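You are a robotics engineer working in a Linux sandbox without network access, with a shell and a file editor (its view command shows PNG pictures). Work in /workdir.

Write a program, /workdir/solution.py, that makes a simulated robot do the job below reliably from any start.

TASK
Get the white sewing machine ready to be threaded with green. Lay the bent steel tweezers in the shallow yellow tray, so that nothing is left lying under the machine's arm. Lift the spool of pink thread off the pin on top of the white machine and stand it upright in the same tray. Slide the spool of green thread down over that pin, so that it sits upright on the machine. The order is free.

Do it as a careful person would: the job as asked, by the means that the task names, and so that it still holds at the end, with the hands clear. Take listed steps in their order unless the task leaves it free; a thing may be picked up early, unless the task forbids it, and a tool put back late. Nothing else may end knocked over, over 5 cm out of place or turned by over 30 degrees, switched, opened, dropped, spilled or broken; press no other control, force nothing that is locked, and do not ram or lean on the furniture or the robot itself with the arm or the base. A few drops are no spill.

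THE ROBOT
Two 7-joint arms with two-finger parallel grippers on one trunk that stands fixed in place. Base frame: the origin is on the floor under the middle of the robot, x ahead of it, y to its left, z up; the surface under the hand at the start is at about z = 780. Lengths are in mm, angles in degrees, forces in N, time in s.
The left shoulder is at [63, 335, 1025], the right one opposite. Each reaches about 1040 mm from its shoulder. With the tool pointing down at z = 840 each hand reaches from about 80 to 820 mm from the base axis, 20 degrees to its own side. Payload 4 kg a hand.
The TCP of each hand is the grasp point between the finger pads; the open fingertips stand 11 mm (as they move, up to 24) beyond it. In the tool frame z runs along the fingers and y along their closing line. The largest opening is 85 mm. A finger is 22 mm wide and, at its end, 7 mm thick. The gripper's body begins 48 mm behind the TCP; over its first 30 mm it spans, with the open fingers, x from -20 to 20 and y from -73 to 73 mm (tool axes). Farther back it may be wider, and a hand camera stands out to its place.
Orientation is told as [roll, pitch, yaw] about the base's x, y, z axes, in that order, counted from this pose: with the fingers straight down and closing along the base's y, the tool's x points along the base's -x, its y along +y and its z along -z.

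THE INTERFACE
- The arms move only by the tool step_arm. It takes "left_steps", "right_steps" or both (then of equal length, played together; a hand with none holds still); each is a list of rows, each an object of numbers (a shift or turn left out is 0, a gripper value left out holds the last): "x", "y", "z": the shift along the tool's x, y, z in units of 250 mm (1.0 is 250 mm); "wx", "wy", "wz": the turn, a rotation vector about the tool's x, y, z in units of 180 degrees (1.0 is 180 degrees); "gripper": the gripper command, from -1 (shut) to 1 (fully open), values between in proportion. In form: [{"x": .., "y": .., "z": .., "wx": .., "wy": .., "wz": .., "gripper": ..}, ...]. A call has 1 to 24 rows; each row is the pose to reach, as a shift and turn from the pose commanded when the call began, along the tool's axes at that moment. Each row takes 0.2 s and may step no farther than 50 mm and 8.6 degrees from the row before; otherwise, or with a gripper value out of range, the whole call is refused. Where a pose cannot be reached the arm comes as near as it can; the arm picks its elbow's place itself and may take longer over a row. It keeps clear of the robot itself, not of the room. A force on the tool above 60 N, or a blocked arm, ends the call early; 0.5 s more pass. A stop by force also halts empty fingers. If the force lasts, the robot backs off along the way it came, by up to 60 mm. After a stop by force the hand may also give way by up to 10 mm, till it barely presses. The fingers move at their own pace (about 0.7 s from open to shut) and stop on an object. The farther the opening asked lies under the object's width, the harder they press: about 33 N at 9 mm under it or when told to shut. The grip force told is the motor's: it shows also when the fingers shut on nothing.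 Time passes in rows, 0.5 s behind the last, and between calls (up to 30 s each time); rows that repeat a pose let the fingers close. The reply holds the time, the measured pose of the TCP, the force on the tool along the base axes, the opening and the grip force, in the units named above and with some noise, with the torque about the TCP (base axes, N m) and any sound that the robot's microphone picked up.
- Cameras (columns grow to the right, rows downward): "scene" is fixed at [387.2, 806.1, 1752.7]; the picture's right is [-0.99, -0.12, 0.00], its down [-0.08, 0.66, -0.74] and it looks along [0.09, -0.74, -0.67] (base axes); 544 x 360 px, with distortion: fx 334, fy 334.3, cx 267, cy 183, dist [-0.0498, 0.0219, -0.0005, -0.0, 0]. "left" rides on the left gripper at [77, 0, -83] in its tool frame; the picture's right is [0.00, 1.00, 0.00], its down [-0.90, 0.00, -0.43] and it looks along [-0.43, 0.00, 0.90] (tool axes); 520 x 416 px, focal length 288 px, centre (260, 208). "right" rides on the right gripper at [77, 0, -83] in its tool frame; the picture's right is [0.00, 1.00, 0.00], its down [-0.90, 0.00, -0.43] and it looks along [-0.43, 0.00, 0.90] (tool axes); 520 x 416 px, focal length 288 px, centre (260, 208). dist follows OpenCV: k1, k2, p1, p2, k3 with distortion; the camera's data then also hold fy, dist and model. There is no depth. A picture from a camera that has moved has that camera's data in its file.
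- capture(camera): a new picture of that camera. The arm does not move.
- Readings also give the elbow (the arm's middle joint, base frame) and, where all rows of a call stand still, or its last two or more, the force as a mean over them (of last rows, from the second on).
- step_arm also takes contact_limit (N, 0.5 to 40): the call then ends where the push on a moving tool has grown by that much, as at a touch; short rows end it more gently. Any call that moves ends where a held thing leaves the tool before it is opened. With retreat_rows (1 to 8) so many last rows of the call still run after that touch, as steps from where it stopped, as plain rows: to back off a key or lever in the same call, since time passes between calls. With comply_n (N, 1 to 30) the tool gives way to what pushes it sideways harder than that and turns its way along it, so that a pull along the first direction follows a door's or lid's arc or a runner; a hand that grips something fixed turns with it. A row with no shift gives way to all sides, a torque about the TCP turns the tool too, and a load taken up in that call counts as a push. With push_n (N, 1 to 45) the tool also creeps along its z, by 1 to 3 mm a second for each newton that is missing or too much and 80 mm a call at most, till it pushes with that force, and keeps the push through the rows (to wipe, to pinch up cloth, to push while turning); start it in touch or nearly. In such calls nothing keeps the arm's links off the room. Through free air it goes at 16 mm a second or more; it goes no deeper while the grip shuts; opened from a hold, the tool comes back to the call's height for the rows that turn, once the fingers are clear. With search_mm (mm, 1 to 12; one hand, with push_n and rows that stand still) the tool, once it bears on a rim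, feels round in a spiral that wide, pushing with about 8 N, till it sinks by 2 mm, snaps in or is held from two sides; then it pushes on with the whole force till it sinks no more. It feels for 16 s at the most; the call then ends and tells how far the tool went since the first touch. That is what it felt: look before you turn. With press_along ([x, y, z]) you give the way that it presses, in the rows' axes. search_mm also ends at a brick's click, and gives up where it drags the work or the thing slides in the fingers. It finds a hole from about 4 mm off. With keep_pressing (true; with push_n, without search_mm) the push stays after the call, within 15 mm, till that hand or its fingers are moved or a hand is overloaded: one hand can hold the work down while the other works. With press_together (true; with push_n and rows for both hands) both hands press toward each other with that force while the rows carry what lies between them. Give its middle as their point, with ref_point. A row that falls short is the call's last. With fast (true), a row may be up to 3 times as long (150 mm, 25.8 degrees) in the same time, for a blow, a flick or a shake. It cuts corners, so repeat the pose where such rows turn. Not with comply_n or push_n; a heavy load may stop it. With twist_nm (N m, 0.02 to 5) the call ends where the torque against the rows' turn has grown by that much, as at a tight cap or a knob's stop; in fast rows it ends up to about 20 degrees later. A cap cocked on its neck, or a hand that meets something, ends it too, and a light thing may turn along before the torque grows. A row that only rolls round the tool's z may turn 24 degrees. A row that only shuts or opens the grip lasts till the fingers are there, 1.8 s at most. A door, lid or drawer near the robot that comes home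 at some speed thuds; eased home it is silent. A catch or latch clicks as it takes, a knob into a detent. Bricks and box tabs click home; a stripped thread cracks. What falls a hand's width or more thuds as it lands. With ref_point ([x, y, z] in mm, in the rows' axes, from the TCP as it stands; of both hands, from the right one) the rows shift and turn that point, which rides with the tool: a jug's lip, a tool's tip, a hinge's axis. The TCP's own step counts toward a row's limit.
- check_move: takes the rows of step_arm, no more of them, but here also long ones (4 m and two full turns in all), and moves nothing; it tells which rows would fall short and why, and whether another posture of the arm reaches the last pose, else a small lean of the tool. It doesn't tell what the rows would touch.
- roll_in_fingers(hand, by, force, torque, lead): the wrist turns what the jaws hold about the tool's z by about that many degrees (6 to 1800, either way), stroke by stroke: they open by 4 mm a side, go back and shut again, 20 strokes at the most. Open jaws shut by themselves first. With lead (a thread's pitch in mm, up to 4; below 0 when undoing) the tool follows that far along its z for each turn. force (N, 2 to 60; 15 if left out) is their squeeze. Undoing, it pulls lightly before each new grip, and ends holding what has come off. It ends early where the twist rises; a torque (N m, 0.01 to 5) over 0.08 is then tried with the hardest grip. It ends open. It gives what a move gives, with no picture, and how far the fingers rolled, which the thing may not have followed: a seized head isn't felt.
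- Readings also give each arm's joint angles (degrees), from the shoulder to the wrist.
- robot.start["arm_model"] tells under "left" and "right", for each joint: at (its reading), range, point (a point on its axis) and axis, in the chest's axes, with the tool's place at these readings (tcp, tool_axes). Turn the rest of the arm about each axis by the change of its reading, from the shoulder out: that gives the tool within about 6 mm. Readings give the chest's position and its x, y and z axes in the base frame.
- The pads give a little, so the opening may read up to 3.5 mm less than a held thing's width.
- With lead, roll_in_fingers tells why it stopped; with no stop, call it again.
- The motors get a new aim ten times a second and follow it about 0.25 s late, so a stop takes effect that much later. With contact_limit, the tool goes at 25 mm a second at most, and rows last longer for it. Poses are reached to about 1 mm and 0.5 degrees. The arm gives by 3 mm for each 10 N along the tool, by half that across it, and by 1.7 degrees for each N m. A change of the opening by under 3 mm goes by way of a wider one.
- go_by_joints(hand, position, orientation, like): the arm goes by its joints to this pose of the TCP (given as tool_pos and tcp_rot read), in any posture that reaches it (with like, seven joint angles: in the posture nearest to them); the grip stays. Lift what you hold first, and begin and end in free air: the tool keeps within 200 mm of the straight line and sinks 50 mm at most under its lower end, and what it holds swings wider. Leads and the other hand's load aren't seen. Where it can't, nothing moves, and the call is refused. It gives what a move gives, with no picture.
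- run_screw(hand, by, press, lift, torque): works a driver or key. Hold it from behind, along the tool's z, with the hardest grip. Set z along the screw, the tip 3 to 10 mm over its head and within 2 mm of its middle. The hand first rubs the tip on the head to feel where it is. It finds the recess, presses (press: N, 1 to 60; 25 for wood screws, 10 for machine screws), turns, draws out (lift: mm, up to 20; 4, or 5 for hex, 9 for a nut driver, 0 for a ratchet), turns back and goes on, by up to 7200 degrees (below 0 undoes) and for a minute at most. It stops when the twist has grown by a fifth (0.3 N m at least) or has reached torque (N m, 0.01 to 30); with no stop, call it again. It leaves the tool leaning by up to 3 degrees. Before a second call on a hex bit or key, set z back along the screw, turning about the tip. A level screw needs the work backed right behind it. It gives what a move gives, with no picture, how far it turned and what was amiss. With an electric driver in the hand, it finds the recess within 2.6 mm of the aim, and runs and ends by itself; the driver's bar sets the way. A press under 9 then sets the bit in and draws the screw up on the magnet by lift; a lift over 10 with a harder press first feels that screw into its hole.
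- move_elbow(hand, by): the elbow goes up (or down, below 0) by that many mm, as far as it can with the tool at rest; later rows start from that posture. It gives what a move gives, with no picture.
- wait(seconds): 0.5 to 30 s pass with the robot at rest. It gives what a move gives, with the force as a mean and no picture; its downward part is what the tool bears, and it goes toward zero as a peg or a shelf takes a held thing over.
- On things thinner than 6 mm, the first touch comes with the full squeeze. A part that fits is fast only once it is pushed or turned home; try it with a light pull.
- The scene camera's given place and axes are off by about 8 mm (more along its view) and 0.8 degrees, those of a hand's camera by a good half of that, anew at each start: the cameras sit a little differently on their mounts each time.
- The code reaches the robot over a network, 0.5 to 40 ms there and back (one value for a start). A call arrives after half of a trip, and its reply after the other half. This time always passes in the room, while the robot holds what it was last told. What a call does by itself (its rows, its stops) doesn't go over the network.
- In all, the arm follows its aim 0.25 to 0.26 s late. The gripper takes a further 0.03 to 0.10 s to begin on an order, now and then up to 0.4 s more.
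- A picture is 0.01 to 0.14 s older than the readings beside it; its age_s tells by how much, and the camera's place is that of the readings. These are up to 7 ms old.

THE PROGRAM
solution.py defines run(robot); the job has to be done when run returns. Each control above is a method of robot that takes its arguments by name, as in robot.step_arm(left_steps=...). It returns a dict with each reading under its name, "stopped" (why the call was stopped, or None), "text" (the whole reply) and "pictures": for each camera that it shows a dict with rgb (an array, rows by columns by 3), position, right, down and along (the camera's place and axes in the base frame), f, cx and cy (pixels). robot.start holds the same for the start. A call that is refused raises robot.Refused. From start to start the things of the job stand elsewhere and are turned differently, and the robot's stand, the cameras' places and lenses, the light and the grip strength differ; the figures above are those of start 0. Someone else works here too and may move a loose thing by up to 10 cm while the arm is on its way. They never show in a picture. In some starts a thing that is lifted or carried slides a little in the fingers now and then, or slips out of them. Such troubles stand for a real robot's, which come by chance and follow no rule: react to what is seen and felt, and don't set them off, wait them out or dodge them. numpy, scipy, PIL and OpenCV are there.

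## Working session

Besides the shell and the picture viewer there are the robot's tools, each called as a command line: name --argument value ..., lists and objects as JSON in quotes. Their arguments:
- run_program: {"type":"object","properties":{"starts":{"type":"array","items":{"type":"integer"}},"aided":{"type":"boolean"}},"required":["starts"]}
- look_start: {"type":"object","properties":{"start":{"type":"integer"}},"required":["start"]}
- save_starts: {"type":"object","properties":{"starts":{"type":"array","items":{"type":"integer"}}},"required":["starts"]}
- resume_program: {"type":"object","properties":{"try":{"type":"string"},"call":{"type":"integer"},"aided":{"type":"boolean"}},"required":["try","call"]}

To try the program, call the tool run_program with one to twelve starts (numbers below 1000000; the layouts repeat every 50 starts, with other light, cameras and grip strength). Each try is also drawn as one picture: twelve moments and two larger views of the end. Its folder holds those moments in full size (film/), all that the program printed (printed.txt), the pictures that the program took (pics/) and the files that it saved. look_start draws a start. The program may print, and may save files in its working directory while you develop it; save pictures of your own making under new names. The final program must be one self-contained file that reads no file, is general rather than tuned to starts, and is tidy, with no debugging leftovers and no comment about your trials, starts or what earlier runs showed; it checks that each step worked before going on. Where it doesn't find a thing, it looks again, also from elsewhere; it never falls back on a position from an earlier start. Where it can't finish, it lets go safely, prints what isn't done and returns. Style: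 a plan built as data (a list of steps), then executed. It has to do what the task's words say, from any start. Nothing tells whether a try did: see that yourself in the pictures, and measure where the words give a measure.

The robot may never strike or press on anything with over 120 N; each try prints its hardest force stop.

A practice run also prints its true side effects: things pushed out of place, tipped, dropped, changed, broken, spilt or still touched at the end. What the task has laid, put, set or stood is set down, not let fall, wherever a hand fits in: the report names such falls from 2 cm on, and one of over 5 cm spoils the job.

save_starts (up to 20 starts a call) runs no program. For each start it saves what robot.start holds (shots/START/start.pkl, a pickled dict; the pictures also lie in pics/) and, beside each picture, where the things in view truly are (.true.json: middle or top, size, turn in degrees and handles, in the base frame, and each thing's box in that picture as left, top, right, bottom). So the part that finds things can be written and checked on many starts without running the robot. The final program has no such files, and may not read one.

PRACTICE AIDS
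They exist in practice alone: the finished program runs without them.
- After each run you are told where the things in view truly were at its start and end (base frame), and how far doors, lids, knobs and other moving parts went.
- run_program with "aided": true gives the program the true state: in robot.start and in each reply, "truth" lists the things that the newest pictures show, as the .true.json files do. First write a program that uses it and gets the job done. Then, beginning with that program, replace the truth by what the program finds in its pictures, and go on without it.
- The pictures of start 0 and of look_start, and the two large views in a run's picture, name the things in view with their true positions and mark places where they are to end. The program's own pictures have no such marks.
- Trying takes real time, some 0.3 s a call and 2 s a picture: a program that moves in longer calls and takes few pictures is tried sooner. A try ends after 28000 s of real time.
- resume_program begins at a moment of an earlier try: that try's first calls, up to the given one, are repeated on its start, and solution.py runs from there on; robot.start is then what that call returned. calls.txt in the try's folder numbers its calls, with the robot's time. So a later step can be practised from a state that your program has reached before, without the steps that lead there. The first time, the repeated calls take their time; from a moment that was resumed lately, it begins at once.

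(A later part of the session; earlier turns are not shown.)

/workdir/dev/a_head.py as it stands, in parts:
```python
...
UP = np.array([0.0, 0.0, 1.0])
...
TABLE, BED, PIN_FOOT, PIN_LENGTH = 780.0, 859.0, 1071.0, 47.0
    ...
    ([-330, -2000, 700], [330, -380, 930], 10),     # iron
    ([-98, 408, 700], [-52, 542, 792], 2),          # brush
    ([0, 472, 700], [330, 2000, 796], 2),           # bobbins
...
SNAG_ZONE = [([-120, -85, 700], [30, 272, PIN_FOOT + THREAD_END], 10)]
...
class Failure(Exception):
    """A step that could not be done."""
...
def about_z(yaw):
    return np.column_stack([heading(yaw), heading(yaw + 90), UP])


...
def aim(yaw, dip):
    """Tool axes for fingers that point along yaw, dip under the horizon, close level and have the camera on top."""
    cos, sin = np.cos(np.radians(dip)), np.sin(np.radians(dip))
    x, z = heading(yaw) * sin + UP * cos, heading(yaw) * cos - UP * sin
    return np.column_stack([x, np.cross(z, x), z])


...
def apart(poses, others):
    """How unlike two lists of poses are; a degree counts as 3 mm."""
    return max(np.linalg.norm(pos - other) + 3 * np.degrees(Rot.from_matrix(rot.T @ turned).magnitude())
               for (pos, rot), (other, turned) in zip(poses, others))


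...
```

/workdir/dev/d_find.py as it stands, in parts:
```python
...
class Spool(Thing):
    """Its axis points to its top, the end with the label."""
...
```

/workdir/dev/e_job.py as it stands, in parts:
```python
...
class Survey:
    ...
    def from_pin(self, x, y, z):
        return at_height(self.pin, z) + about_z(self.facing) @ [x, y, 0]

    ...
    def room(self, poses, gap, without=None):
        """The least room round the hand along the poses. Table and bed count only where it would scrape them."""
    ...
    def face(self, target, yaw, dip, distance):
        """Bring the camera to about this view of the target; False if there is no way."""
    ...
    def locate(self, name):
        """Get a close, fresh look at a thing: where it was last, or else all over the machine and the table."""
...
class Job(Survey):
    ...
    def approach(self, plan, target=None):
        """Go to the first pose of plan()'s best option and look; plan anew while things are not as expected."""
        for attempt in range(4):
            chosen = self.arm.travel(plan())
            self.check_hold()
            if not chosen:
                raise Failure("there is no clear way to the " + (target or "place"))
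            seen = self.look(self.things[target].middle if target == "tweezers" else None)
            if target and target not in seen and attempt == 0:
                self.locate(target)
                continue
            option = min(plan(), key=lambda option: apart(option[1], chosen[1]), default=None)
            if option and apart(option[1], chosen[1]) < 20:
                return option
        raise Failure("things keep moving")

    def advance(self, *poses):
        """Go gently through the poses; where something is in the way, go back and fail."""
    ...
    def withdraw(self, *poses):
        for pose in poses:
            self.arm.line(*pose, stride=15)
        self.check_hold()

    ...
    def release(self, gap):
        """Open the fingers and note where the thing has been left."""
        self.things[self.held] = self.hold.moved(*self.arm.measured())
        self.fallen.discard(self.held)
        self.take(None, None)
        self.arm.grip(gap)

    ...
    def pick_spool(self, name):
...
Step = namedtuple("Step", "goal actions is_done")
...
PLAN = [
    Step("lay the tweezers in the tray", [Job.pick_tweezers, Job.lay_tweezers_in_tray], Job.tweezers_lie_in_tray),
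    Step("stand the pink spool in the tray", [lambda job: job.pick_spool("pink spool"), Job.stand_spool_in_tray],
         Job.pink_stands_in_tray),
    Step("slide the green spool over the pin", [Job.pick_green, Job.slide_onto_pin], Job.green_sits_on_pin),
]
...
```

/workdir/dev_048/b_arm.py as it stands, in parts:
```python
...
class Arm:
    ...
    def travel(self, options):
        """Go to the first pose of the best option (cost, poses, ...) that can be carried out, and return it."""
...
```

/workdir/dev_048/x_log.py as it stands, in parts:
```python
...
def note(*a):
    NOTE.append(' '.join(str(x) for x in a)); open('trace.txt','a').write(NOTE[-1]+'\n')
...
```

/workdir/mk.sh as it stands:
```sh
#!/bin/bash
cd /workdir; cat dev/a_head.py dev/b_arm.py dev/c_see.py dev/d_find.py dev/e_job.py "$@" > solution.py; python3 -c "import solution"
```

```bash
cd /workdir && sed -i 's/    (\[-98, 408, 700\], \[-52, 542, 792\], 2),          # brush/    ([-105, 400, 700], [-40, 550, 792], 2),         # brush/' dev/a_head.py && grep -n brush dev/a_head.py && cat > dev/x_stage3.py <<'E'


# ---- dev staging: leave the pink spool lying beside the machine and forget where
def stage_pink(job):
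    job.staged_pink = True; rng = np.random.default_rng(int(job.pin[0] * 5 + job.things["green spool"].middle[1]))
    job.locate("pink spool"); job.pick_spool("pink spool")
    left = job.pin[1] < -140 or rng.uniform() < .5
    opts = []
    for k in range(60):
        spot = job.from_pin(rng.uniform(-30, 60), rng.uniform(320, 380) if left else rng.uniform(-220, -140), TABLE + 40)
        rot = aim(rng.uniform(0, 360), rng.uniform(85, 110))
        pos = spot - rot @ job.hold.middle
        poses = [(pos - rot[:, 2] * 130 + 30 * UP, rot), (pos, rot)]
        if job.room(poses, 46) > 4: opts.append((rng.uniform(0, 30), poses))
    o = job.arm.travel(opts)
    job.advance(o[1][1]); job.release(46); job.fallen.add("pink spool"); job.withdraw(o[1][0]); note("STAGED", job.things["pink spool"].middle - job.pin)
    job.things["pink spool"] = Spool(job.from_pin(-380, 300, TABLE + 4), UP)
PLAN[:] = [Step("stage pink", [stage_pink], lambda job: hasattr(job, "staged_pink")), PLAN[1]]
E
./mk.sh dev/x_log.py dev/x_stage3.py
```

```text
50:    ([-105, 400, 700], [-40, 550, 792], 2),         # brush
```

run_program --starts '[309,303,326,307]' --aided true

```text
start 309: the program ran to its end; ended at 98 s after 33 calls; force stops 0; side effects: spool pink is still touched; picture: runs/053_start309/film.png
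truly, at the start (base frame, mm): bent tweezers middle [668.0, -26.0, 865.0], turned 62.0 degrees; empty parts tray top [370.0, 230.0, 782.0], turned -90.0 degrees; thread spool middle [702.0, -155.0, 1093.0], turned 96.0 degrees; thread spool middle [203.0, 87.0, 801.0], turned -93.0 degrees; front machine spool pin top [702.0, -155.0, 1071.0], turned -90.0 degrees; front machine bobbin winder middle [656.0, -128.0, 1076.0], slid to 0.0 (shut 0.0, open 10.0); front machine stitch dial middle [596.0, -158.0, 1010.0], turned to 0.0 degrees (shut 0.0, open 180.0); front machine tension dial middle [658.0, -12.0, 1073.0], turned to 80.0 degrees (shut 0.0, open 200.0); front machine stitch length dial middle [596.0, -158.0, 944.0], turned to 40.0 degrees (shut 0.0, open 120.0); front machine handwheel middle [666.0, -228.0, 1000.0], turned to -0.0 degrees (shut 0.0, open 360.0); front machine reverse lever middle [595.0, -158.0, 890.0], slid to -0.0 (shut 0.0, open 13.0)
truly, at the end (base frame, mm): bent tweezers middle [668.0, -26.0, 865.0], turned 62.0 degrees; empty parts tray top [370.0, 230.0, 782.0], turned -90.0 degrees; thread spool middle [473.0, -156.0, 1277.0], turned 95.0 degrees; thread spool middle [203.0, 87.0, 801.0], turned -93.0 degrees; front machine spool pin top [702.0, -155.0, 1071.0], turned -90.0 degrees; front machine bobbin winder middle [656.0, -128.0, 1076.0], slid to 0.0 (shut 0.0, open 10.0); front machine stitch dial middle [596.0, -158.0, 1010.0], turned to 0.0 degrees (shut 0.0, open 180.0); front machine tension dial middle [658.0, -12.0, 1073.0], turned to 80.0 degrees (shut 0.0, open 200.0); front machine handwheel middle [666.0, -228.0, 1000.0], turned to 0.0 degrees (shut 0.0, open 360.0); front machine stitch length dial middle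 [596.0, -158.0, 944.0], turned to 40.0 degrees (shut 0.0, open 120.0); front machine reverse lever middle [595.0, -158.0, 890.0], slid to -0.0 (shut 0.0, open 13.0); sewing machine middle [657.0, -52.0, 949.0], turned -90.0 degrees
truly, parts that move: front machine bobbin winder slides from 0 (shut) to 10 (open) mm: 0 at the start, 0 to 0 on the way, 0 at the end; front machine stitch dial turns from 0 (shut) to 180 (open) degrees: 0 at the start, 0 to 0 on the way, 0 at the end; front machine tension dial turns from 0 (shut) to 200 (open) degrees: 80 at the start, 80 to 80 on the way, 80 at the end; front machine stitch length dial turns from 0 (shut) to 120 (open) degrees: 40 at the start, 40 to 40 on the way, 40 at the end; front machine handwheel turns from 0 (shut) to 360 (open) degrees: -0 at the start, -0 to -0 on the way, 0 at the end; front machine reverse lever slides from 0 (shut) to 13 (open) mm: -0 at the start, -0 to -0 on the way, -0 at the end; tweezers leg turns from 0 (shut) to 3 (open) degrees: -0 at the start, -0 to -0 on the way, -0 at the end; front machine bobbin cover slides from 0 (shut) to 32 (open) mm: 0 at the start, 0 to 0 on the way, 0 at the end
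Traceback (most recent call last):
  File "solution.py", line 1576, in run
    try: _run(Tap(robot))
         ~~~~^^^^^^^^^^^^
  File "solution.py", line 1501, in run
    results = [carry_out(job, step) for step in PLAN]
               ~~~~~~~~~^^^^^^^^^^^
  File "solution.py", line 1489, in carry_out
    action(job)
    ~~~~~~^^^^^
  File "solution.py", line 1594, in stage_pink
    job.advance(o[1][1]); job.release(46); job.fallen.add("pink spool"); job.withdraw(o[1][0]); note("STAGED", job.things["pink spool"].middle - job.pin)
                ~^^^
TypeError: 'NoneType' object is not subscriptable

start 303: the program ran to its end; ended at 98 s after 34 calls; force stops 0; side effects: spool pink is still touched; picture: runs/053_start303/film.png
truly, at the start (base frame, mm): bent tweezers middle [718.0, -76.0, 865.0], turned 62.0 degrees; empty parts tray top [420.0, 180.0, 782.0], turned -90.0 degrees; thread spool middle [752.0, -205.0, 1093.0], turned 96.0 degrees; thread spool middle [457.0, -79.0, 801.0], turned 158.0 degrees; front machine spool pin top [752.0, -205.0, 1071.0], turned -90.0 degrees; front machine stitch dial middle [646.0, -208.0, 1010.0], turned to 0.0 degrees (shut 0.0, open 180.0); front machine bobbin winder middle [706.0, -178.0, 1076.0], slid to 0.0 (shut 0.0, open 10.0); front machine tension dial middle [708.0, -62.0, 1073.0], turned to 80.0 degrees (shut 0.0, open 200.0)
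truly, at the end (base frame, mm): bent tweezers middle [718.0, -76.0, 865.0], turned 62.0 degrees; empty parts tray top [420.0, 180.0, 782.0], turned -90.0 degrees; thread spool middle [521.0, -208.0, 1278.0], turned 96.0 degrees; thread spool middle [457.0, -79.0, 801.0], turned 158.0 degrees; front machine spool pin top [752.0, -205.0, 1071.0], turned -90.0 degrees; front machine bobbin winder middle [706.0, -178.0, 1076.0], slid to 0.0 (shut 0.0, open 10.0); front machine stitch dial middle [646.0, -208.0, 1010.0], turned to 0.0 degrees (shut 0.0, open 180.0); front machine tension dial middle [708.0, -62.0, 1073.0], turned to 80.0 degrees (shut 0.0, open 200.0); front machine handwheel middle [716.0, -278.0, 1000.0], turned to 0.0 degrees (shut 0.0, open 360.0); front machine stitch length dial middle [646.0, -208.0, 944.0], turned to 40.0 degrees (shut 0.0, open 120.0); front machine reverse lever middle [645.0, -208.0, 890.0], slid to -0.0 (shut 0.0, open 13.0); sewing machine middle [707.0, -102.0, 949.0], turned -90.0 degrees
truly, parts that move: front machine stitch dial turns from 0 (shut) to 180 (open) degrees: 0 at the start, 0 to 0 on the way, 0 at the end; front machine bobbin winder slides from 0 (shut) to 10 (open) mm: 0 at the start, 0 to 0 on the way, 0 at the end; front machine tension dial turns from 0 (shut) to 200 (open) degrees: 80 at the start, 80 to 80 on the way, 80 at the end; front machine stitch length dial turns from 0 (shut) to 120 (open) degrees: 40 at the start, 40 to 40 on the way, 40 at the end; front machine handwheel turns from 0 (shut) to 360 (open) degrees: -0 at the start, -0 to -0 on the way, 0 at the end; front machine reverse lever slides from 0 (shut) to 13 (open) mm: -0 at the start, -0 to -0 on the way, -0 at the end; tweezers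 leg turns from 0 (shut) to 3 (open) degrees: -0 at the start, -0 to -0 on the way, -0 at the end; front machine presser foot slides from 0 (shut) to 9 (open) mm: -0 at the start, -0 to -0 on the way, -0 at the end
Traceback (most recent call last):
  File "solution.py", line 1576, in run
    try: _run(Tap(robot))
         ~~~~^^^^^^^^^^^^
  File "solution.py", line 1501, in run
    results = [carry_out(job, step) for step in PLAN]
               ~~~~~~~~~^^^^^^^^^^^
  File "solution.py", line 1489, in carry_out
    action(job)
    ~~~~~~^^^^^
  File "solution.py", line 1594, in stage_pink
    job.advance(o[1][1]); job.release(46); job.fallen.add("pink spool"); job.withdraw(o[1][0]); note("STAGED", job.things["pink spool"].middle - job.pin)
                ~^^^
TypeError: 'NoneType' object is not subscriptable

start 326: the program ran to its end; ended at 262 s after 93 calls; force stops 0; side effects: none; picture: runs/053_start326/film.png
truly, at the start (base frame, mm): bent tweezers middle [668.0, -226.0, 865.0], turned 62.0 degrees; empty parts tray top [370.0, 30.0, 782.0], turned -90.0 degrees; thread spool middle [702.0, -355.0, 1093.0], turned 96.0 degrees; thread spool middle [220.0, -121.0, 801.0], turned 159.0 degrees; front machine spool pin top [702.0, -355.0, 1071.0], turned -90.0 degrees; denim swatch middle [523.0, 256.0, 781.0]; cotton swatch middle [533.0, 396.0, 780.0]; front machine tension dial middle [658.0, -212.0, 1073.0], turned to 80.0 degrees (shut 0.0, open 200.0); front machine stitch dial middle [596.0, -358.0, 1010.0], turned to 0.0 degrees (shut 0.0, open 180.0); front machine take-up lever middle [641.0, -169.0, 1047.0], slid to 0.0 (shut 0.0, open 46.0); front machine bobbin winder middle [656.0, -328.0, 1076.0], slid to 0.0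 (shut 0.0, open 10.0); marking chalk middle [521.0, 539.0, 783.0], turned -20.0 degrees; calico swatch middle [524.0, 117.0, 780.0]
truly, at the end (base frame, mm): bent tweezers middle [668.0, -226.0, 865.0], turned 62.0 degrees; empty parts tray top [370.0, 30.0, 782.0], turned -90.0 degrees; thread spool middle [360.0, -4.0, 804.0], turned -179.0 degrees; thread spool middle [220.0, -121.0, 801.0], turned 159.0 degrees; front machine spool pin top [702.0, -355.0, 1071.0], turned -90.0 degrees; front machine tension dial middle [658.0, -212.0, 1073.0], turned to 80.0 degrees (shut 0.0, open 200.0); front machine bobbin winder middle [656.0, -328.0, 1076.0], slid to 0.0 (shut 0.0, open 10.0); front machine stitch dial middle [596.0, -358.0, 1010.0], turned to 0.0 degrees (shut 0.0, open 180.0)
truly, parts that move: front machine tension dial turns from 0 (shut) to 200 (open) degrees: 80 at the start, 80 to 80 on the way, 80 at the end; front machine stitch dial turns from 0 (shut) to 180 (open) degrees: 0 at the start, 0 to 0 on the way, 0 at the end; front machine take-up lever slides from 0 (shut) to 46 (open) mm: 0 at the start, 0 to 0 on the way, 0 at the end; front machine bobbin winder slides from 0 (shut) to 10 (open) mm: 0 at the start, 0 to 0 on the way, 0 at the end; front machine stitch length dial turns from 0 (shut) to 120 (open) degrees: 40 at the start, 40 to 40 on the way, 40 at the end; front machine reverse lever slides from 0 (shut) to 13 (open) mm: -0 at the start, -0 to -0 on the way, -0 at the end; tweezers leg turns from 0 (shut) to 3 (open) degrees: -0 at the start, -0 to -0 on the way, -0 at the end; front machine bobbin cover slides from 0 (shut) to 32 (open) mm: 0 at the start, 0 to 0 on the way, 0 at the end
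The job is done.

start 307: the program ran to its end; ended at 89 s after 33 calls; force stops 0; side effects: spool pink is still touched; picture: runs/053_start307/film.png
truly, at the start (base frame, mm): bent tweezers middle [668.0, -25.0, 865.0], turned 62.0 degrees; empty parts tray top [370.0, 230.0, 782.0], turned -90.0 degrees; thread spool middle [702.0, -155.0, 1093.0], turned 96.0 degrees; thread spool middle [285.0, 185.0, 801.0], turned 89.0 degrees; front machine spool pin top [702.0, -155.0, 1071.0], turned -90.0 degrees; front machine stitch dial middle [596.0, -158.0, 1010.0], turned to 0.0 degrees (shut 0.0, open 180.0); front machine handwheel middle [666.0, -227.0, 1000.0], turned to -0.0 degrees (shut 0.0, open 360.0); front machine stitch length dial middle [596.0, -158.0, 944.0], turned to 40.0 degrees (shut 0.0, open 120.0); sewing pedal middle [521.0, -380.0, 810.0], turned to -0.0 degrees (shut 0.0, open 10.0); front machine reverse lever middle [595.0, -158.0, 890.0], slid to -0.0 (shut 0.0, open 13.0); foot control middle [530.0, -380.0, 791.0], turned -90.0 degrees; front machine power switch middle [646.0, -223.0, 834.0], turned to -0.0 degrees (shut 0.0, open 24.0); front machine tension dial middle [658.0, -12.0, 1073.0], turned to 80.0 degrees (shut 0.0, open 200.0); sewing machine middle [657.0, -52.0, 949.0], turned -90.0 degrees
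truly, at the end (base frame, mm): bent tweezers middle [668.0, -25.0, 865.0], turned 62.0 degrees; empty parts tray top [370.0, 230.0, 782.0], turned -90.0 degrees; thread spool middle [472.0, -154.0, 1275.0], turned 96.0 degrees; thread spool middle [285.0, 185.0, 801.0], turned 89.0 degrees; front machine spool pin top [702.0, -155.0, 1071.0], turned -90.0 degrees; front machine bobbin winder middle [656.0, -128.0, 1076.0], slid to 0.0 (shut 0.0, open 10.0); front machine stitch dial middle [596.0, -158.0, 1010.0], turned to 0.0 degrees (shut 0.0, open 180.0); front machine tension dial middle [658.0, -12.0, 1073.0], turned to 78.6 degrees (shut 0.0, open 200.0); front machine handwheel middle [666.0, -227.0, 1000.0], turned to -0.0 degrees (shut 0.0, open 360.0); front machine stitch length dial middle [596.0, -158.0, 944.0], turned to 40.0 degrees (shut 0.0, open 120.0); front machine reverse lever middle [595.0, -158.0, 890.0], slid to -0.0 (shut 0.0, open 13.0); sewing machine middle [657.0, -52.0, 949.0], turned -90.0 degrees
truly, parts that move: front machine stitch dial turns from 0 (shut) to 180 (open) degrees: 0 at the start, 0 to 0 on the way, 0 at the end; front machine handwheel turns from 0 (shut) to 360 (open) degrees: -0 at the start, -0 to -0 on the way, -0 at the end; front machine stitch length dial turns from 0 (shut) to 120 (open) degrees: 40 at the start, 40 to 40 on the way, 40 at the end; sewing pedal turns from 0 (shut) to 10 (open) degrees: -0 at the start, -0 to -0 on the way, -0 at the end; front machine reverse lever slides from 0 (shut) to 13 (open) mm: -0 at the start, -0 to -0 on the way, -0 at the end; front machine power switch turns from 0 (shut) to 24 (open) degrees: -0 at the start, -0 to -0 on the way, -0 at the end; front machine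 tension dial turns from 0 (shut) to 200 (open) degrees: 80 at the start, 78.6 to 80 on the way, 78.6 at the end; front machine bobbin winder slides from 0 (shut) to 10 (open) mm: 0 at the start, 0 to 0 on the way, 0 at the end
Traceback (most recent call last):
  File "solution.py", line 1576, in run
    try: _run(Tap(robot))
         ~~~~^^^^^^^^^^^^
  File "solution.py", line 1501, in run
    results = [carry_out(job, step) for step in PLAN]
               ~~~~~~~~~^^^^^^^^^^^
  File "solution.py", line 1489, in carry_out
    action(job)
    ~~~~~~^^^^^
  File "solution.py", line 1594, in stage_pink
    job.advance(o[1][1]); job.release(46); job.fallen.add("pink spool"); job.withdraw(o[1][0]); note("STAGED", job.things["pink spool"].middle - job.pin)
                ~^^^
TypeError: 'NoneType' object is not subscriptable
```

```bash
cd /workdir && python3 - <<'E'
p='dev/x_stage3.py'; s=open(p).read()
s=s.replace("""    o = job.arm.travel(opts)
""","""    job.face(job.things["tray"].middle, 0, 52, 300)
    keep = SNAG_ZONE[:]; SNAG_ZONE[:] = [([0, 0, 0], [1, 1, 1], 0)]
    o = job.arm.travel(opts); SNAG_ZONE[:] = keep
    if not o: raise Failure("no staging")
""").replace("range(60)","range(300)")
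open(p,'w').write(s)
E
./mk.sh dev/x_log.py dev/x_stage3.py; grep -E "STAGED|locate|FAIL|approach" runs/053_start326/trace.txt | cut -c1-140
```

```text
  52.2 locate tray -> [370.9  30.5 782. ] [-0.  1.  0.] cpu 5.2
  59.6 locate pink spool -> [ 705.  -355.2 1092.4] [0. 0. 1.] cpu 2.5
  65.1 approach pink spool -> [ 699. -357. 1163.] yaw 20 dip 29 cpu 3.5
STAGED [ -13.7  341.4 -252.5]
 186.3 locate pink spool -> [692.6 -16.8 793.7] [-0.9  0.5  0. ] cpu 21.8
 198.9 approach pink spool -> [678.  -9. 869.] yaw 149 dip 119 cpu 6.5
 227.1 approach tray -> [363. -19. 819.] yaw 105 dip 29 cpu 8.2
 247.2 locate pink spool -> [360.2  -0.9 801.5] [0. 0. 1.] cpu 3.0
 251.9 locate pink spool -> [360.1  -0.9 801.5] [0. 0. 1.] cpu 2.8
```

run_program --starts '[359,353,357]' --aided true

```text
start 359: the program ran to its end; ended at 265 s after 96 calls; force stops 0; side effects: none; picture: runs/054_start359/film.png
truly, at the start (base frame, mm): bent tweezers middle [668.0, -26.0, 865.0], turned 62.0 degrees; empty parts tray top [370.0, 230.0, 782.0], turned -90.0 degrees; thread spool middle [702.0, -155.0, 1093.0], turned 96.0 degrees; thread spool middle [203.0, 87.0, 801.0], turned -93.0 degrees; front machine spool pin top [702.0, -155.0, 1071.0], turned -90.0 degrees; front machine stitch dial middle [596.0, -158.0, 1010.0], turned to 0.0 degrees (shut 0.0, open 180.0); front machine bobbin winder middle [656.0, -128.0, 1076.0], slid to 0.0 (shut 0.0, open 10.0); front machine tension dial middle [658.0, -12.0, 1073.0], turned to 80.0 degrees (shut 0.0, open 200.0); front machine stitch length dial middle [596.0, -158.0, 944.0], turned to 40.0 degrees (shut 0.0, open 120.0); front machine handwheel middle [666.0, -228.0, 1000.0], turned to -0.0 degrees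 (shut 0.0, open 360.0); front machine reverse lever middle [595.0, -158.0, 890.0], slid to -0.0 (shut 0.0, open 13.0)
truly, at the end (base frame, mm): bent tweezers middle [668.0, -26.0, 865.0], turned 62.0 degrees; empty parts tray top [370.0, 231.0, 782.0], turned -90.0 degrees; thread spool middle [203.0, 87.0, 801.0], turned -93.0 degrees; front machine spool pin top [702.0, -155.0, 1071.0], turned -90.0 degrees; front machine bobbin winder middle [656.0, -128.0, 1076.0], slid to 0.0 (shut 0.0, open 10.0); front machine stitch dial middle [596.0, -158.0, 1010.0], turned to 0.0 degrees (shut 0.0, open 180.0); front machine tension dial middle [658.0, -12.0, 1073.0], turned to 80.0 degrees (shut 0.0, open 200.0); front machine stitch length dial middle [596.0, -158.0, 944.0], turned to 40.0 degrees (shut 0.0, open 120.0); front machine handwheel middle [666.0, -228.0, 1000.0], turned to -0.0 degrees (shut 0.0, open 360.0)
truly, parts that move: front machine stitch dial turns from 0 (shut) to 180 (open) degrees: 0 at the start, 0 to 0 on the way, 0 at the end; front machine bobbin winder slides from 0 (shut) to 10 (open) mm: 0 at the start, 0 to 0 on the way, 0 at the end; front machine tension dial turns from 0 (shut) to 200 (open) degrees: 80 at the start, 80 to 80 on the way, 80 at the end; front machine stitch length dial turns from 0 (shut) to 120 (open) degrees: 40 at the start, 40 to 40 on the way, 40 at the end; front machine handwheel turns from 0 (shut) to 360 (open) degrees: -0 at the start, -0 to -0 on the way, -0 at the end; front machine reverse lever slides from 0 (shut) to 13 (open) mm: -0 at the start, -0 to -0 on the way, -0 at the end; tweezers leg turns from 0 (shut) to 3 (open) degrees: -0 at the start, -0 to -0 on the way, -0 at the end; front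 machine bobbin cover slides from 0 (shut) to 32 (open) mm: 0 at the start, 0 to 0 on the way, 0 at the end
Trying to stage pink: no staging.
Trying to stand the pink spool in the tray: the fingers missed the pink spool.
The job is done.

start 353: the program ran to its end; ended at 359 s after 118 calls; force stops 0; side effects: none; picture: runs/054_start353/film.png
truly, at the start (base frame, mm): bent tweezers middle [718.0, -76.0, 865.0], turned 62.0 degrees; empty parts tray top [420.0, 180.0, 782.0], turned -90.0 degrees; thread spool middle [752.0, -205.0, 1093.0], turned 96.0 degrees; thread spool middle [457.0, -79.0, 801.0], turned 158.0 degrees; front machine spool pin top [752.0, -205.0, 1071.0], turned -90.0 degrees; front machine stitch dial middle [646.0, -208.0, 1010.0], turned to 0.0 degrees (shut 0.0, open 180.0); front machine bobbin winder middle [706.0, -178.0, 1076.0], slid to 0.0 (shut 0.0, open 10.0); front machine tension dial middle [708.0, -62.0, 1073.0], turned to 80.0 degrees (shut 0.0, open 200.0); front machine stitch length dial middle [646.0, -208.0, 944.0], turned to 40.0 degrees (shut 0.0, open 120.0)
truly, at the end (base frame, mm): bent tweezers middle [718.0, -76.0, 865.0], turned 62.0 degrees; empty parts tray top [420.0, 180.0, 782.0], turned -90.0 degrees; thread spool middle [432.0, 217.0, 804.0], turned -4.0 degrees; thread spool middle [457.0, -79.0, 801.0], turned 158.0 degrees; front machine spool pin top [752.0, -205.0, 1071.0], turned -90.0 degrees; front machine bobbin winder middle [706.0, -178.0, 1076.0], slid to 0.0 (shut 0.0, open 10.0); front machine stitch dial middle [646.0, -208.0, 1010.0], turned to 0.0 degrees (shut 0.0, open 180.0); front machine tension dial middle [708.0, -62.0, 1073.0], turned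 to 80.0 degrees (shut 0.0, open 200.0); front machine stitch length dial middle [646.0, -208.0, 944.0], turned to 40.0 degrees (shut 0.0, open 120.0)
truly, parts that move: front machine stitch dial turns from 0 (shut) to 180 (open) degrees: 0 at the start, 0 to 0 on the way, 0 at the end; front machine bobbin winder slides from 0 (shut) to 10 (open) mm: 0 at the start, 0 to 0 on the way, 0 at the end; front machine tension dial turns from 0 (shut) to 200 (open) degrees: 80 at the start, 80 to 80 on the way, 80 at the end; front machine stitch length dial turns from 0 (shut) to 120 (open) degrees: 40 at the start, 40 to 40 on the way, 40 at the end; front machine handwheel turns from 0 (shut) to 360 (open) degrees: -0 at the start, -0 to -0 on the way, -0 at the end; front machine reverse lever slides from 0 (shut) to 13 (open) mm: -0 at the start, -0 to -0 on the way, -0 at the end; tweezers leg turns from 0 (shut) to 3 (open) degrees: -0 at the start, -0 to -0 on the way, -0 at the end; front machine presser foot slides from 0 (shut) to 9 (open) mm: -0 at the start, -0 to -0 on the way, -0 at the end
Trying to stage pink: no staging.
Trying to stand the pink spool in the tray: things keep moving.
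The job is done.

start 357: the program ran to its end; ended at 200 s after 70 calls; force stops 0; side effects: none; picture: runs/054_start357/film.png
truly, at the start (base frame, mm): bent tweezers middle [668.0, -25.0, 865.0], turned 62.0 degrees; empty parts tray top [370.0, 230.0, 782.0], turned -90.0 degrees; thread spool middle [702.0, -155.0, 1093.0], turned 96.0 degrees; thread spool middle [285.0, 185.0, 801.0], turned 89.0 degrees; front machine spool pin top [702.0, -155.0, 1071.0], turned -90.0 degrees; front machine stitch dial middle [596.0, -158.0, 1010.0], turned to 0.0 degrees (shut 0.0, open 180.0); front machine handwheel middle [666.0, -227.0, 1000.0], turned to -0.0 degrees (shut 0.0, open 360.0); front machine stitch length dial middle [596.0, -158.0, 944.0], turned to 40.0 degrees (shut 0.0, open 120.0); sewing pedal middle [521.0, -380.0, 810.0], turned to -0.0 degrees (shut 0.0, open 10.0); front machine reverse lever middle [595.0, -158.0, 890.0], slid to -0.0 (shut 0.0, open 13.0); foot control middle [530.0, -380.0, 791.0], turned -90.0 degrees; front machine power switch middle [646.0, -223.0, 834.0], turned to -0.0 degrees (shut 0.0, open 24.0); front machine tension dial middle [658.0, -12.0, 1073.0], turned to 80.0 degrees (shut 0.0, open 200.0); sewing machine middle [657.0, -52.0, 949.0], turned -90.0 degrees
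truly, at the end (base frame, mm): bent tweezers middle [668.0, -25.0, 865.0], turned 62.0 degrees; empty parts tray top [370.0, 230.0, 782.0], turned -90.0 degrees; thread spool middle [382.0, 265.0, 804.0], turned -156.0 degrees; thread spool middle [285.0, 185.0, 801.0], turned 89.0 degrees; front machine spool pin top [702.0, -155.0, 1071.0], turned -90.0 degrees; front machine bobbin winder middle [656.0, -128.0, 1076.0], slid to 0.0 (shut 0.0, open 10.0); front machine stitch dial middle [596.0, -158.0, 1010.0], turned to 0.0 degrees (shut 0.0, open 180.0); front machine tension dial middle [658.0, -12.0, 1073.0], turned to 80.0 degrees (shut 0.0, open 200.0); front machine stitch length dial middle [596.0, -158.0, 944.0], turned to 40.0 degrees (shut 0.0, open 120.0); front machine handwheel middle [666.0, -227.0, 1000.0], turned to 0.0 degrees (shut 0.0, open 360.0)
truly, parts that move: front machine stitch dial turns from 0 (shut) to 180 (open) degrees: 0 at the start, 0 to 0 on the way, 0 at the end; front machine handwheel turns from 0 (shut) to 360 (open) degrees: -0 at the start, -0 to -0 on the way, 0 at the end; front machine stitch length dial turns from 0 (shut) to 120 (open) degrees: 40 at the start, 40 to 40 on the way, 40 at the end; sewing pedal turns from 0 (shut) to 10 (open) degrees: -0 at the start, -0 to -0 on the way, -0 at the end; front machine reverse lever slides from 0 (shut) to 13 (open) mm: -0 at the start, -0 to -0 on the way, -0 at the end; front machine power switch turns from 0 (shut) to 24 (open) degrees: -0 at the start, -0 to -0 on the way, -0 at the end; front machine tension dial turns from 0 (shut) to 200 (open) degrees: 80 at the start, 80 to 80 on the way, 80 at the end; front machine bobbin winder slides from 0 (shut) to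 10 (open) mm: 0 at the start, 0 to 0 on the way, 0 at the end
Trying to stage pink: no staging.
The job is done.
```

```bash
cd /workdir && grep -B32 -A3 "keep moving" runs/054_start353/trace.txt | cut -c1-170; echo; grep -B12 -A3 "missed" runs/054_start359/trace.txt | cut -c1-170
```

```text
   REFUSED go_by_joints [ 523.  159. 1209.] [ 24.  18. -40.  99. -73. -30.  45.] it found no way there; nothing moved
   REFUSED go_by_joints [ 536.  195. 1196.] [ 29.  27. -46.  91. -78. -44.  44.] it found no way there; nothing moved
 125.2 travel -> cost 27 [421.  23. 908.] yaw 90 dip 33 cpu 10.0
 125.2 travel -> None cpu 0.6
 138.6 travel -> cost -35 [ 325. -167.  899.] yaw -75 dip 30 cpu 2.3
   pic 8 call 43 gap 26.6 hold [-6.7 -0.   7.9] pi err[ 0. -0. -1.] 0/1
   saw   cpu 0.8
 139.6 approach -> [ 351. -263.  811.] yaw -75 dip 30 cpu 4.5
   stop stopped in row 15 (right hand): the force on the tool changed by as much as was asked; the [ 350.7 -261.8  810.5] [0.5 0.5 0.3] gap 26.6
 149.6 lower [ 351. -263.  811.] -> -0.8 cpu 0.0
 150.6 release 38.0 ->  cpu 0.0
 167.0 travel -> cost 0 [ 318. -394.  896.] yaw 75 dip 33 cpu 3.3
   pic 9 call 54 gap 85.1 
   saw gr err[1. 5. 0.] 0/0 | pi err[1. 2. 0.] 0/0  cpu 1.7
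 169.1 locate pink spool -> [ 355.6 -258.9  801.4] [0. 0. 1.] cpu 5.3
 175.7 travel -> cost -30 [ 343. -332.  877.] yaw 80 dip 29 cpu 1.0
   pic 10 call 57 gap 85.1 
   saw gr err[1. 5. 0.] 0/0 | pi err[1. 1. 0.] 0/0 | tr err[0. 1. 0.] 0  cpu 2.1
 176.7 approach pink spool -> [ 355. -265.  872.] yaw 80 dip 29 cpu 6.8
   shut pink spool gap 27.6 [-5.2 -1.6 10.4] [ 87.   0. -50.]
 202.9 travel -> cost -26 [410.  39. 901.] yaw 90 dip 30 cpu 1.8
   pic 11 call 66 gap 27.6 hold [-6.4  0.1  9.2] pi err[-0. -0. -1.] 0/0
   saw tr err[0. 2. 0.] 0  cpu 1.7
 214.9 travel -> cost -18 [432. 121. 909.] yaw 90 dip 34 cpu 1.4
   pic 12 call 69 gap 27.6 hold [-6.5  0.1  9.4] pi err[-0. -0. -0.] 3/4
   saw tr err[1. 1. 0.] 0  cpu 1.7
 229.3 travel -> cost -24 [409.  41. 902.] yaw 90 dip 30 cpu 1.5
   pic 13 call 72 gap 27.6 hold [-6.4  0.1  9.2] pi err[ 0.  0. -1.] 0/1
   saw tr err[0. 2. 0.] 0  cpu 1.4
 241.2 travel -> cost -18 [432. 121. 909.] yaw 90 dip 34 cpu 1.4
   pic 14 call 75 gap 27.6 hold [-6.5  0.1  9.3] pi err[ 0. -0. -1.] 3/4
   saw tr err[1. 1. 0.] 0  cpu 1.6
 242.3 approach tray FAIL things keep moving
 254.1 travel -> cost -30 [ 379. -306.  900.] yaw 105 dip 30 cpu 2.2
   pic 15 call 79 gap 27.6 hold [-6.7  0.1  9.3] pi err[-0.  1. -1.] 0/0
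   saw gr err[1. 5. 0.] 0/0 | tr err[1. 1. 0.] 0  cpu 1.6
```

```bash
cd /workdir && grep -v REFUSED runs/054_start359/trace.txt | sed -n '/ 1[0-9][0-9]\.[0-9] /,$p' | cut -c1-150 | head -50; grep REFUSED runs/054_start35*/trace.txt | cut -c1-170 | head -12
```

```text
 123.4 travel -> cost 35 [370.  55. 885.] yaw 90 dip 25 cpu 4.9
 123.4 travel -> None cpu 1.0
 134.2 travel -> cost -39 [ 355. -249.  901.] yaw 119 dip 30 cpu 1.9
   pic 8 call 40 gap 26.9 hold [-5.9  0.1 13.4] pi err[-1.  3.  1.] 19/10
   saw gr err[-1. -3.  0.] 0/0 | tr err[-0. -1.  0.] 0  cpu 1.6
 140.3 travel -> cost -39 [ 358. -214.  933.] yaw 135 dip 49 cpu 0.9
   pic 9 call 43 gap 26.9 hold [-5.9  0.1 13.5] pi err[-2.  3. -1.] 0/9
   saw tr err[-0. -1.  0.] 0  cpu 1.7
 141.3 approach -> [ 305. -161.  816.] yaw 135 dip 49 cpu 8.4
   stop stopped in row 14 (right hand): the force on the tool changed by as much as was asked; the [ 304.9 -160.5  816.6] [-0.5  0.2  1.5] gap 26.9
 151.7 lower [ 305. -161.  816.] -> 1.0 cpu 0.0
 152.6 release 38.0 ->  cpu 0.0
 157.4 travel -> cost 4 [ 303. -291.  897.] yaw 90 dip 33 cpu 0.7
   pic 10 call 51 gap 85.2 
   saw gr err[-1. -3.  0.] 0/0 | pi err[-1. -1.  0.] 0/0 | tr err[-0. -1.  0.] 0  cpu 1.8
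 159.8 locate pink spool -> [ 308.6 -164.6  801.4] [0. 0. 1.] cpu 2.7
 165.6 travel -> cost -30 [ 334. -234.  877.] yaw 110 dip 29 cpu 0.9
   pic 11 call 54 gap 85.2 
   saw gr err[-1. -3.  0.] 0/0 | pi err[-1. -0.  0.] 0/0 | tr err[-0. -1.  0.] 0  cpu 2.7
 166.6 approach pink spool -> [ 310. -169.  872.] yaw 110 dip 29 cpu 7.4
 185.2 travel -> cost 4 [ 309. -298.  896.] yaw 90 dip 33 cpu 0.8
   pic 12 call 63 gap 85.0 
   saw gr err[-1. -3.  0.] 0/0 | pi err[-1. -1.  0.] 0/0 | tr err[-0. -1.  0.] 0  cpu 2.5
 187.3 locate pink spool -> [258.  -89.9 801.4] [0. 0. 1.] cpu 3.5
 194.8 travel -> cost -30 [ 306. -147.  877.] yaw 130 dip 29 cpu 1.0
   pic 13 call 66 gap 85.0 
   saw gr err[-1. -3.  0.] 0/0 | pi err[-1. -0.  0.] 0/0 | tr err[-0. -1.  0.] 0  cpu 2.7
 195.8 approach pink spool -> [261. -93. 872.] yaw 130 dip 29 cpu 8.0
   shut pink spool gap 27.2 [-7.3 -0.4  8.1] [ 87.   0. -50.]
 219.2 travel -> cost -25 [358.  90. 901.] yaw 90 dip 29 cpu 1.0
   pic 14 call 73 gap 26.9 hold [-8.  0.  7.] pi err[ 0.  0. -1.] 2/2
   saw tr err[-1. -3.  0.] 0  cpu 1.8
 231.1 travel -> cost -24 [381. 164. 905.] yaw 90 dip 32 cpu 1.4
   pic 15 call 76 gap 26.9 hold [-8.   0.   7.1] pi err[-0.  0. -0.] 0/0
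   saw tr err[-1. -2.  0.] 0  cpu 1.2
 232.1 approach tray -> [381. 262. 814.] yaw 90 dip 32 cpu 16.7
   stop stopped in row 15 (right hand): the force on the tool changed by as much as was asked; the [382.  262.8 814.4] [0.1 0.  1.2] gap 26.9
 244.2 lower [381. 262. 814.] -> 0.3 cpu 0.0
 245.2 release 38.0 ->  cpu 0.0
 249.3 travel -> cost 4 [383. 131. 899.] yaw 90 dip 33 cpu 0.9
   pic 16 call 84 gap 84.7 
   saw pi err[-1.  2. -3.] 0/0 | tr err[-1. -1.  0.] 0  cpu 2.1
 251.5 locate pink spool -> [381.  265.7 801.4] [0. 0. 1.] cpu 3.4
 255.9 travel -> cost 4 [382. 132. 896.] yaw 90 dip 33 cpu 1.2
   pic 17 call 87 gap 84.7 
   saw pi err[-1.  2. -3.] 0/0 | tr err[-0. -1.  0.] 0  cpu 2.0
 257.0 locate pink spool -> [381.2 265.9 801.4] [0. 0. 1.] cpu 3.5
 265.1 travel -> cost 0 [ 385. -150. 1300.] yaw 0 dip 22 cpu 0.3
runs/054_start353/trace.txt:   REFUSED go_by_joints [ 523.  159. 1209.] [ 24.  18. -40.  99. -73. -30.  45.] it found no way there; nothing moved
runs/054_start353/trace.txt:   REFUSED go_by_joints [ 536.  195. 1196.] [ 29.  27. -46.  91. -78. -44.  44.] it found no way there; nothing moved
runs/054_start359/trace.txt:   REFUSED go_by_joints [370.  71. 908.] [  8.  36. -22. 125.  81. -38. -21.] it found no way there; nothing moved
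runs/054_start359/trace.txt:   REFUSED go_by_joints [370.  71. 908.] [ 13.  35. -16. 125.  81. -41. -22.] it found no way there; nothing moved
runs/054_start359/trace.txt:   REFUSED go_by_joints [370.  71. 908.] [ 24.  34.  -0. 126.  80. -50. -24.] it found no way there; nothing moved
runs/054_start359/trace.txt:   REFUSED go_by_joints [370.  71. 908.] [ 39.  35.  20. 126.  80. -61. -27.] it found no way there; nothing moved
runs/054_start359/trace.txt:   REFUSED go_by_joints [370.  71. 908.] [ 59.  42.  49. 127.  78. -81. -31.] it found no way there; nothing moved
runs/054_start359/trace.txt:   REFUSED go_by_joints [451.  86. 942.] [ 12.  29. -36. 115.  62.   2. -27.] it found no way there; nothing moved
runs/054_start359/trace.txt:   REFUSED go_by_joints [ 482.  142. 1056.] [ 23.  21. -25. 107.  95.  -5. -60.] it found no way there; nothing moved
```

```bash
cd /workdir && python3 - <<'E'
p='dev/e_job.py'; s=open(p).read()
s=s.replace("""            if option and apart(option[1], chosen[1]) < 20:
                return option
""","""            if option and apart(option[1], chosen[1]) < 40:
                self.advance(option[1][0])
                return option
""")
open(p,'w').write(s)
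p='dev/x_stage3.py'; s=open(p).read()
s=s.replace("rot = aim(rng.uniform(0, 360), rng.uniform(85, 110))","rot = aim(rng.uniform(-40, 60), rng.uniform(25, 50)) @ about_z(rng.choice([-70, 70]))").replace("TABLE + 40","TABLE + 50")
open(p,'w').write(s)
E
./mk.sh dev/x_log.py dev/x_stage3.py; python3 tm.py 13 22 26 2>&1 | cut -c1-300
```

```text
13 twee y0 d25 c23; tray y57 d26 c4; pink y9 d26 c5; tray y14 d25 c-25; gree y40 d26 c-30; - y9 d26 c-6;The job is done.
   sim 139 cpu 43.0 0 [] []
22 twee y0 d25 c46; tray y123 d40 c55; pink y-10 d29 c-11; tray y105 d34 c-19; gree y110 d29 c-28; - y20 d29 c-8;The job is done.
   sim 147 cpu 66.3 0 [] []
26 twee y0 d25 c70; tray y123 d39 c55; pink y20 d29 c-8; tray y105 d34 c-19; gree y130 d29 c-30; - y40 d29 c-8;The job is done.
   sim 157 cpu 61.1 0 [] []
```

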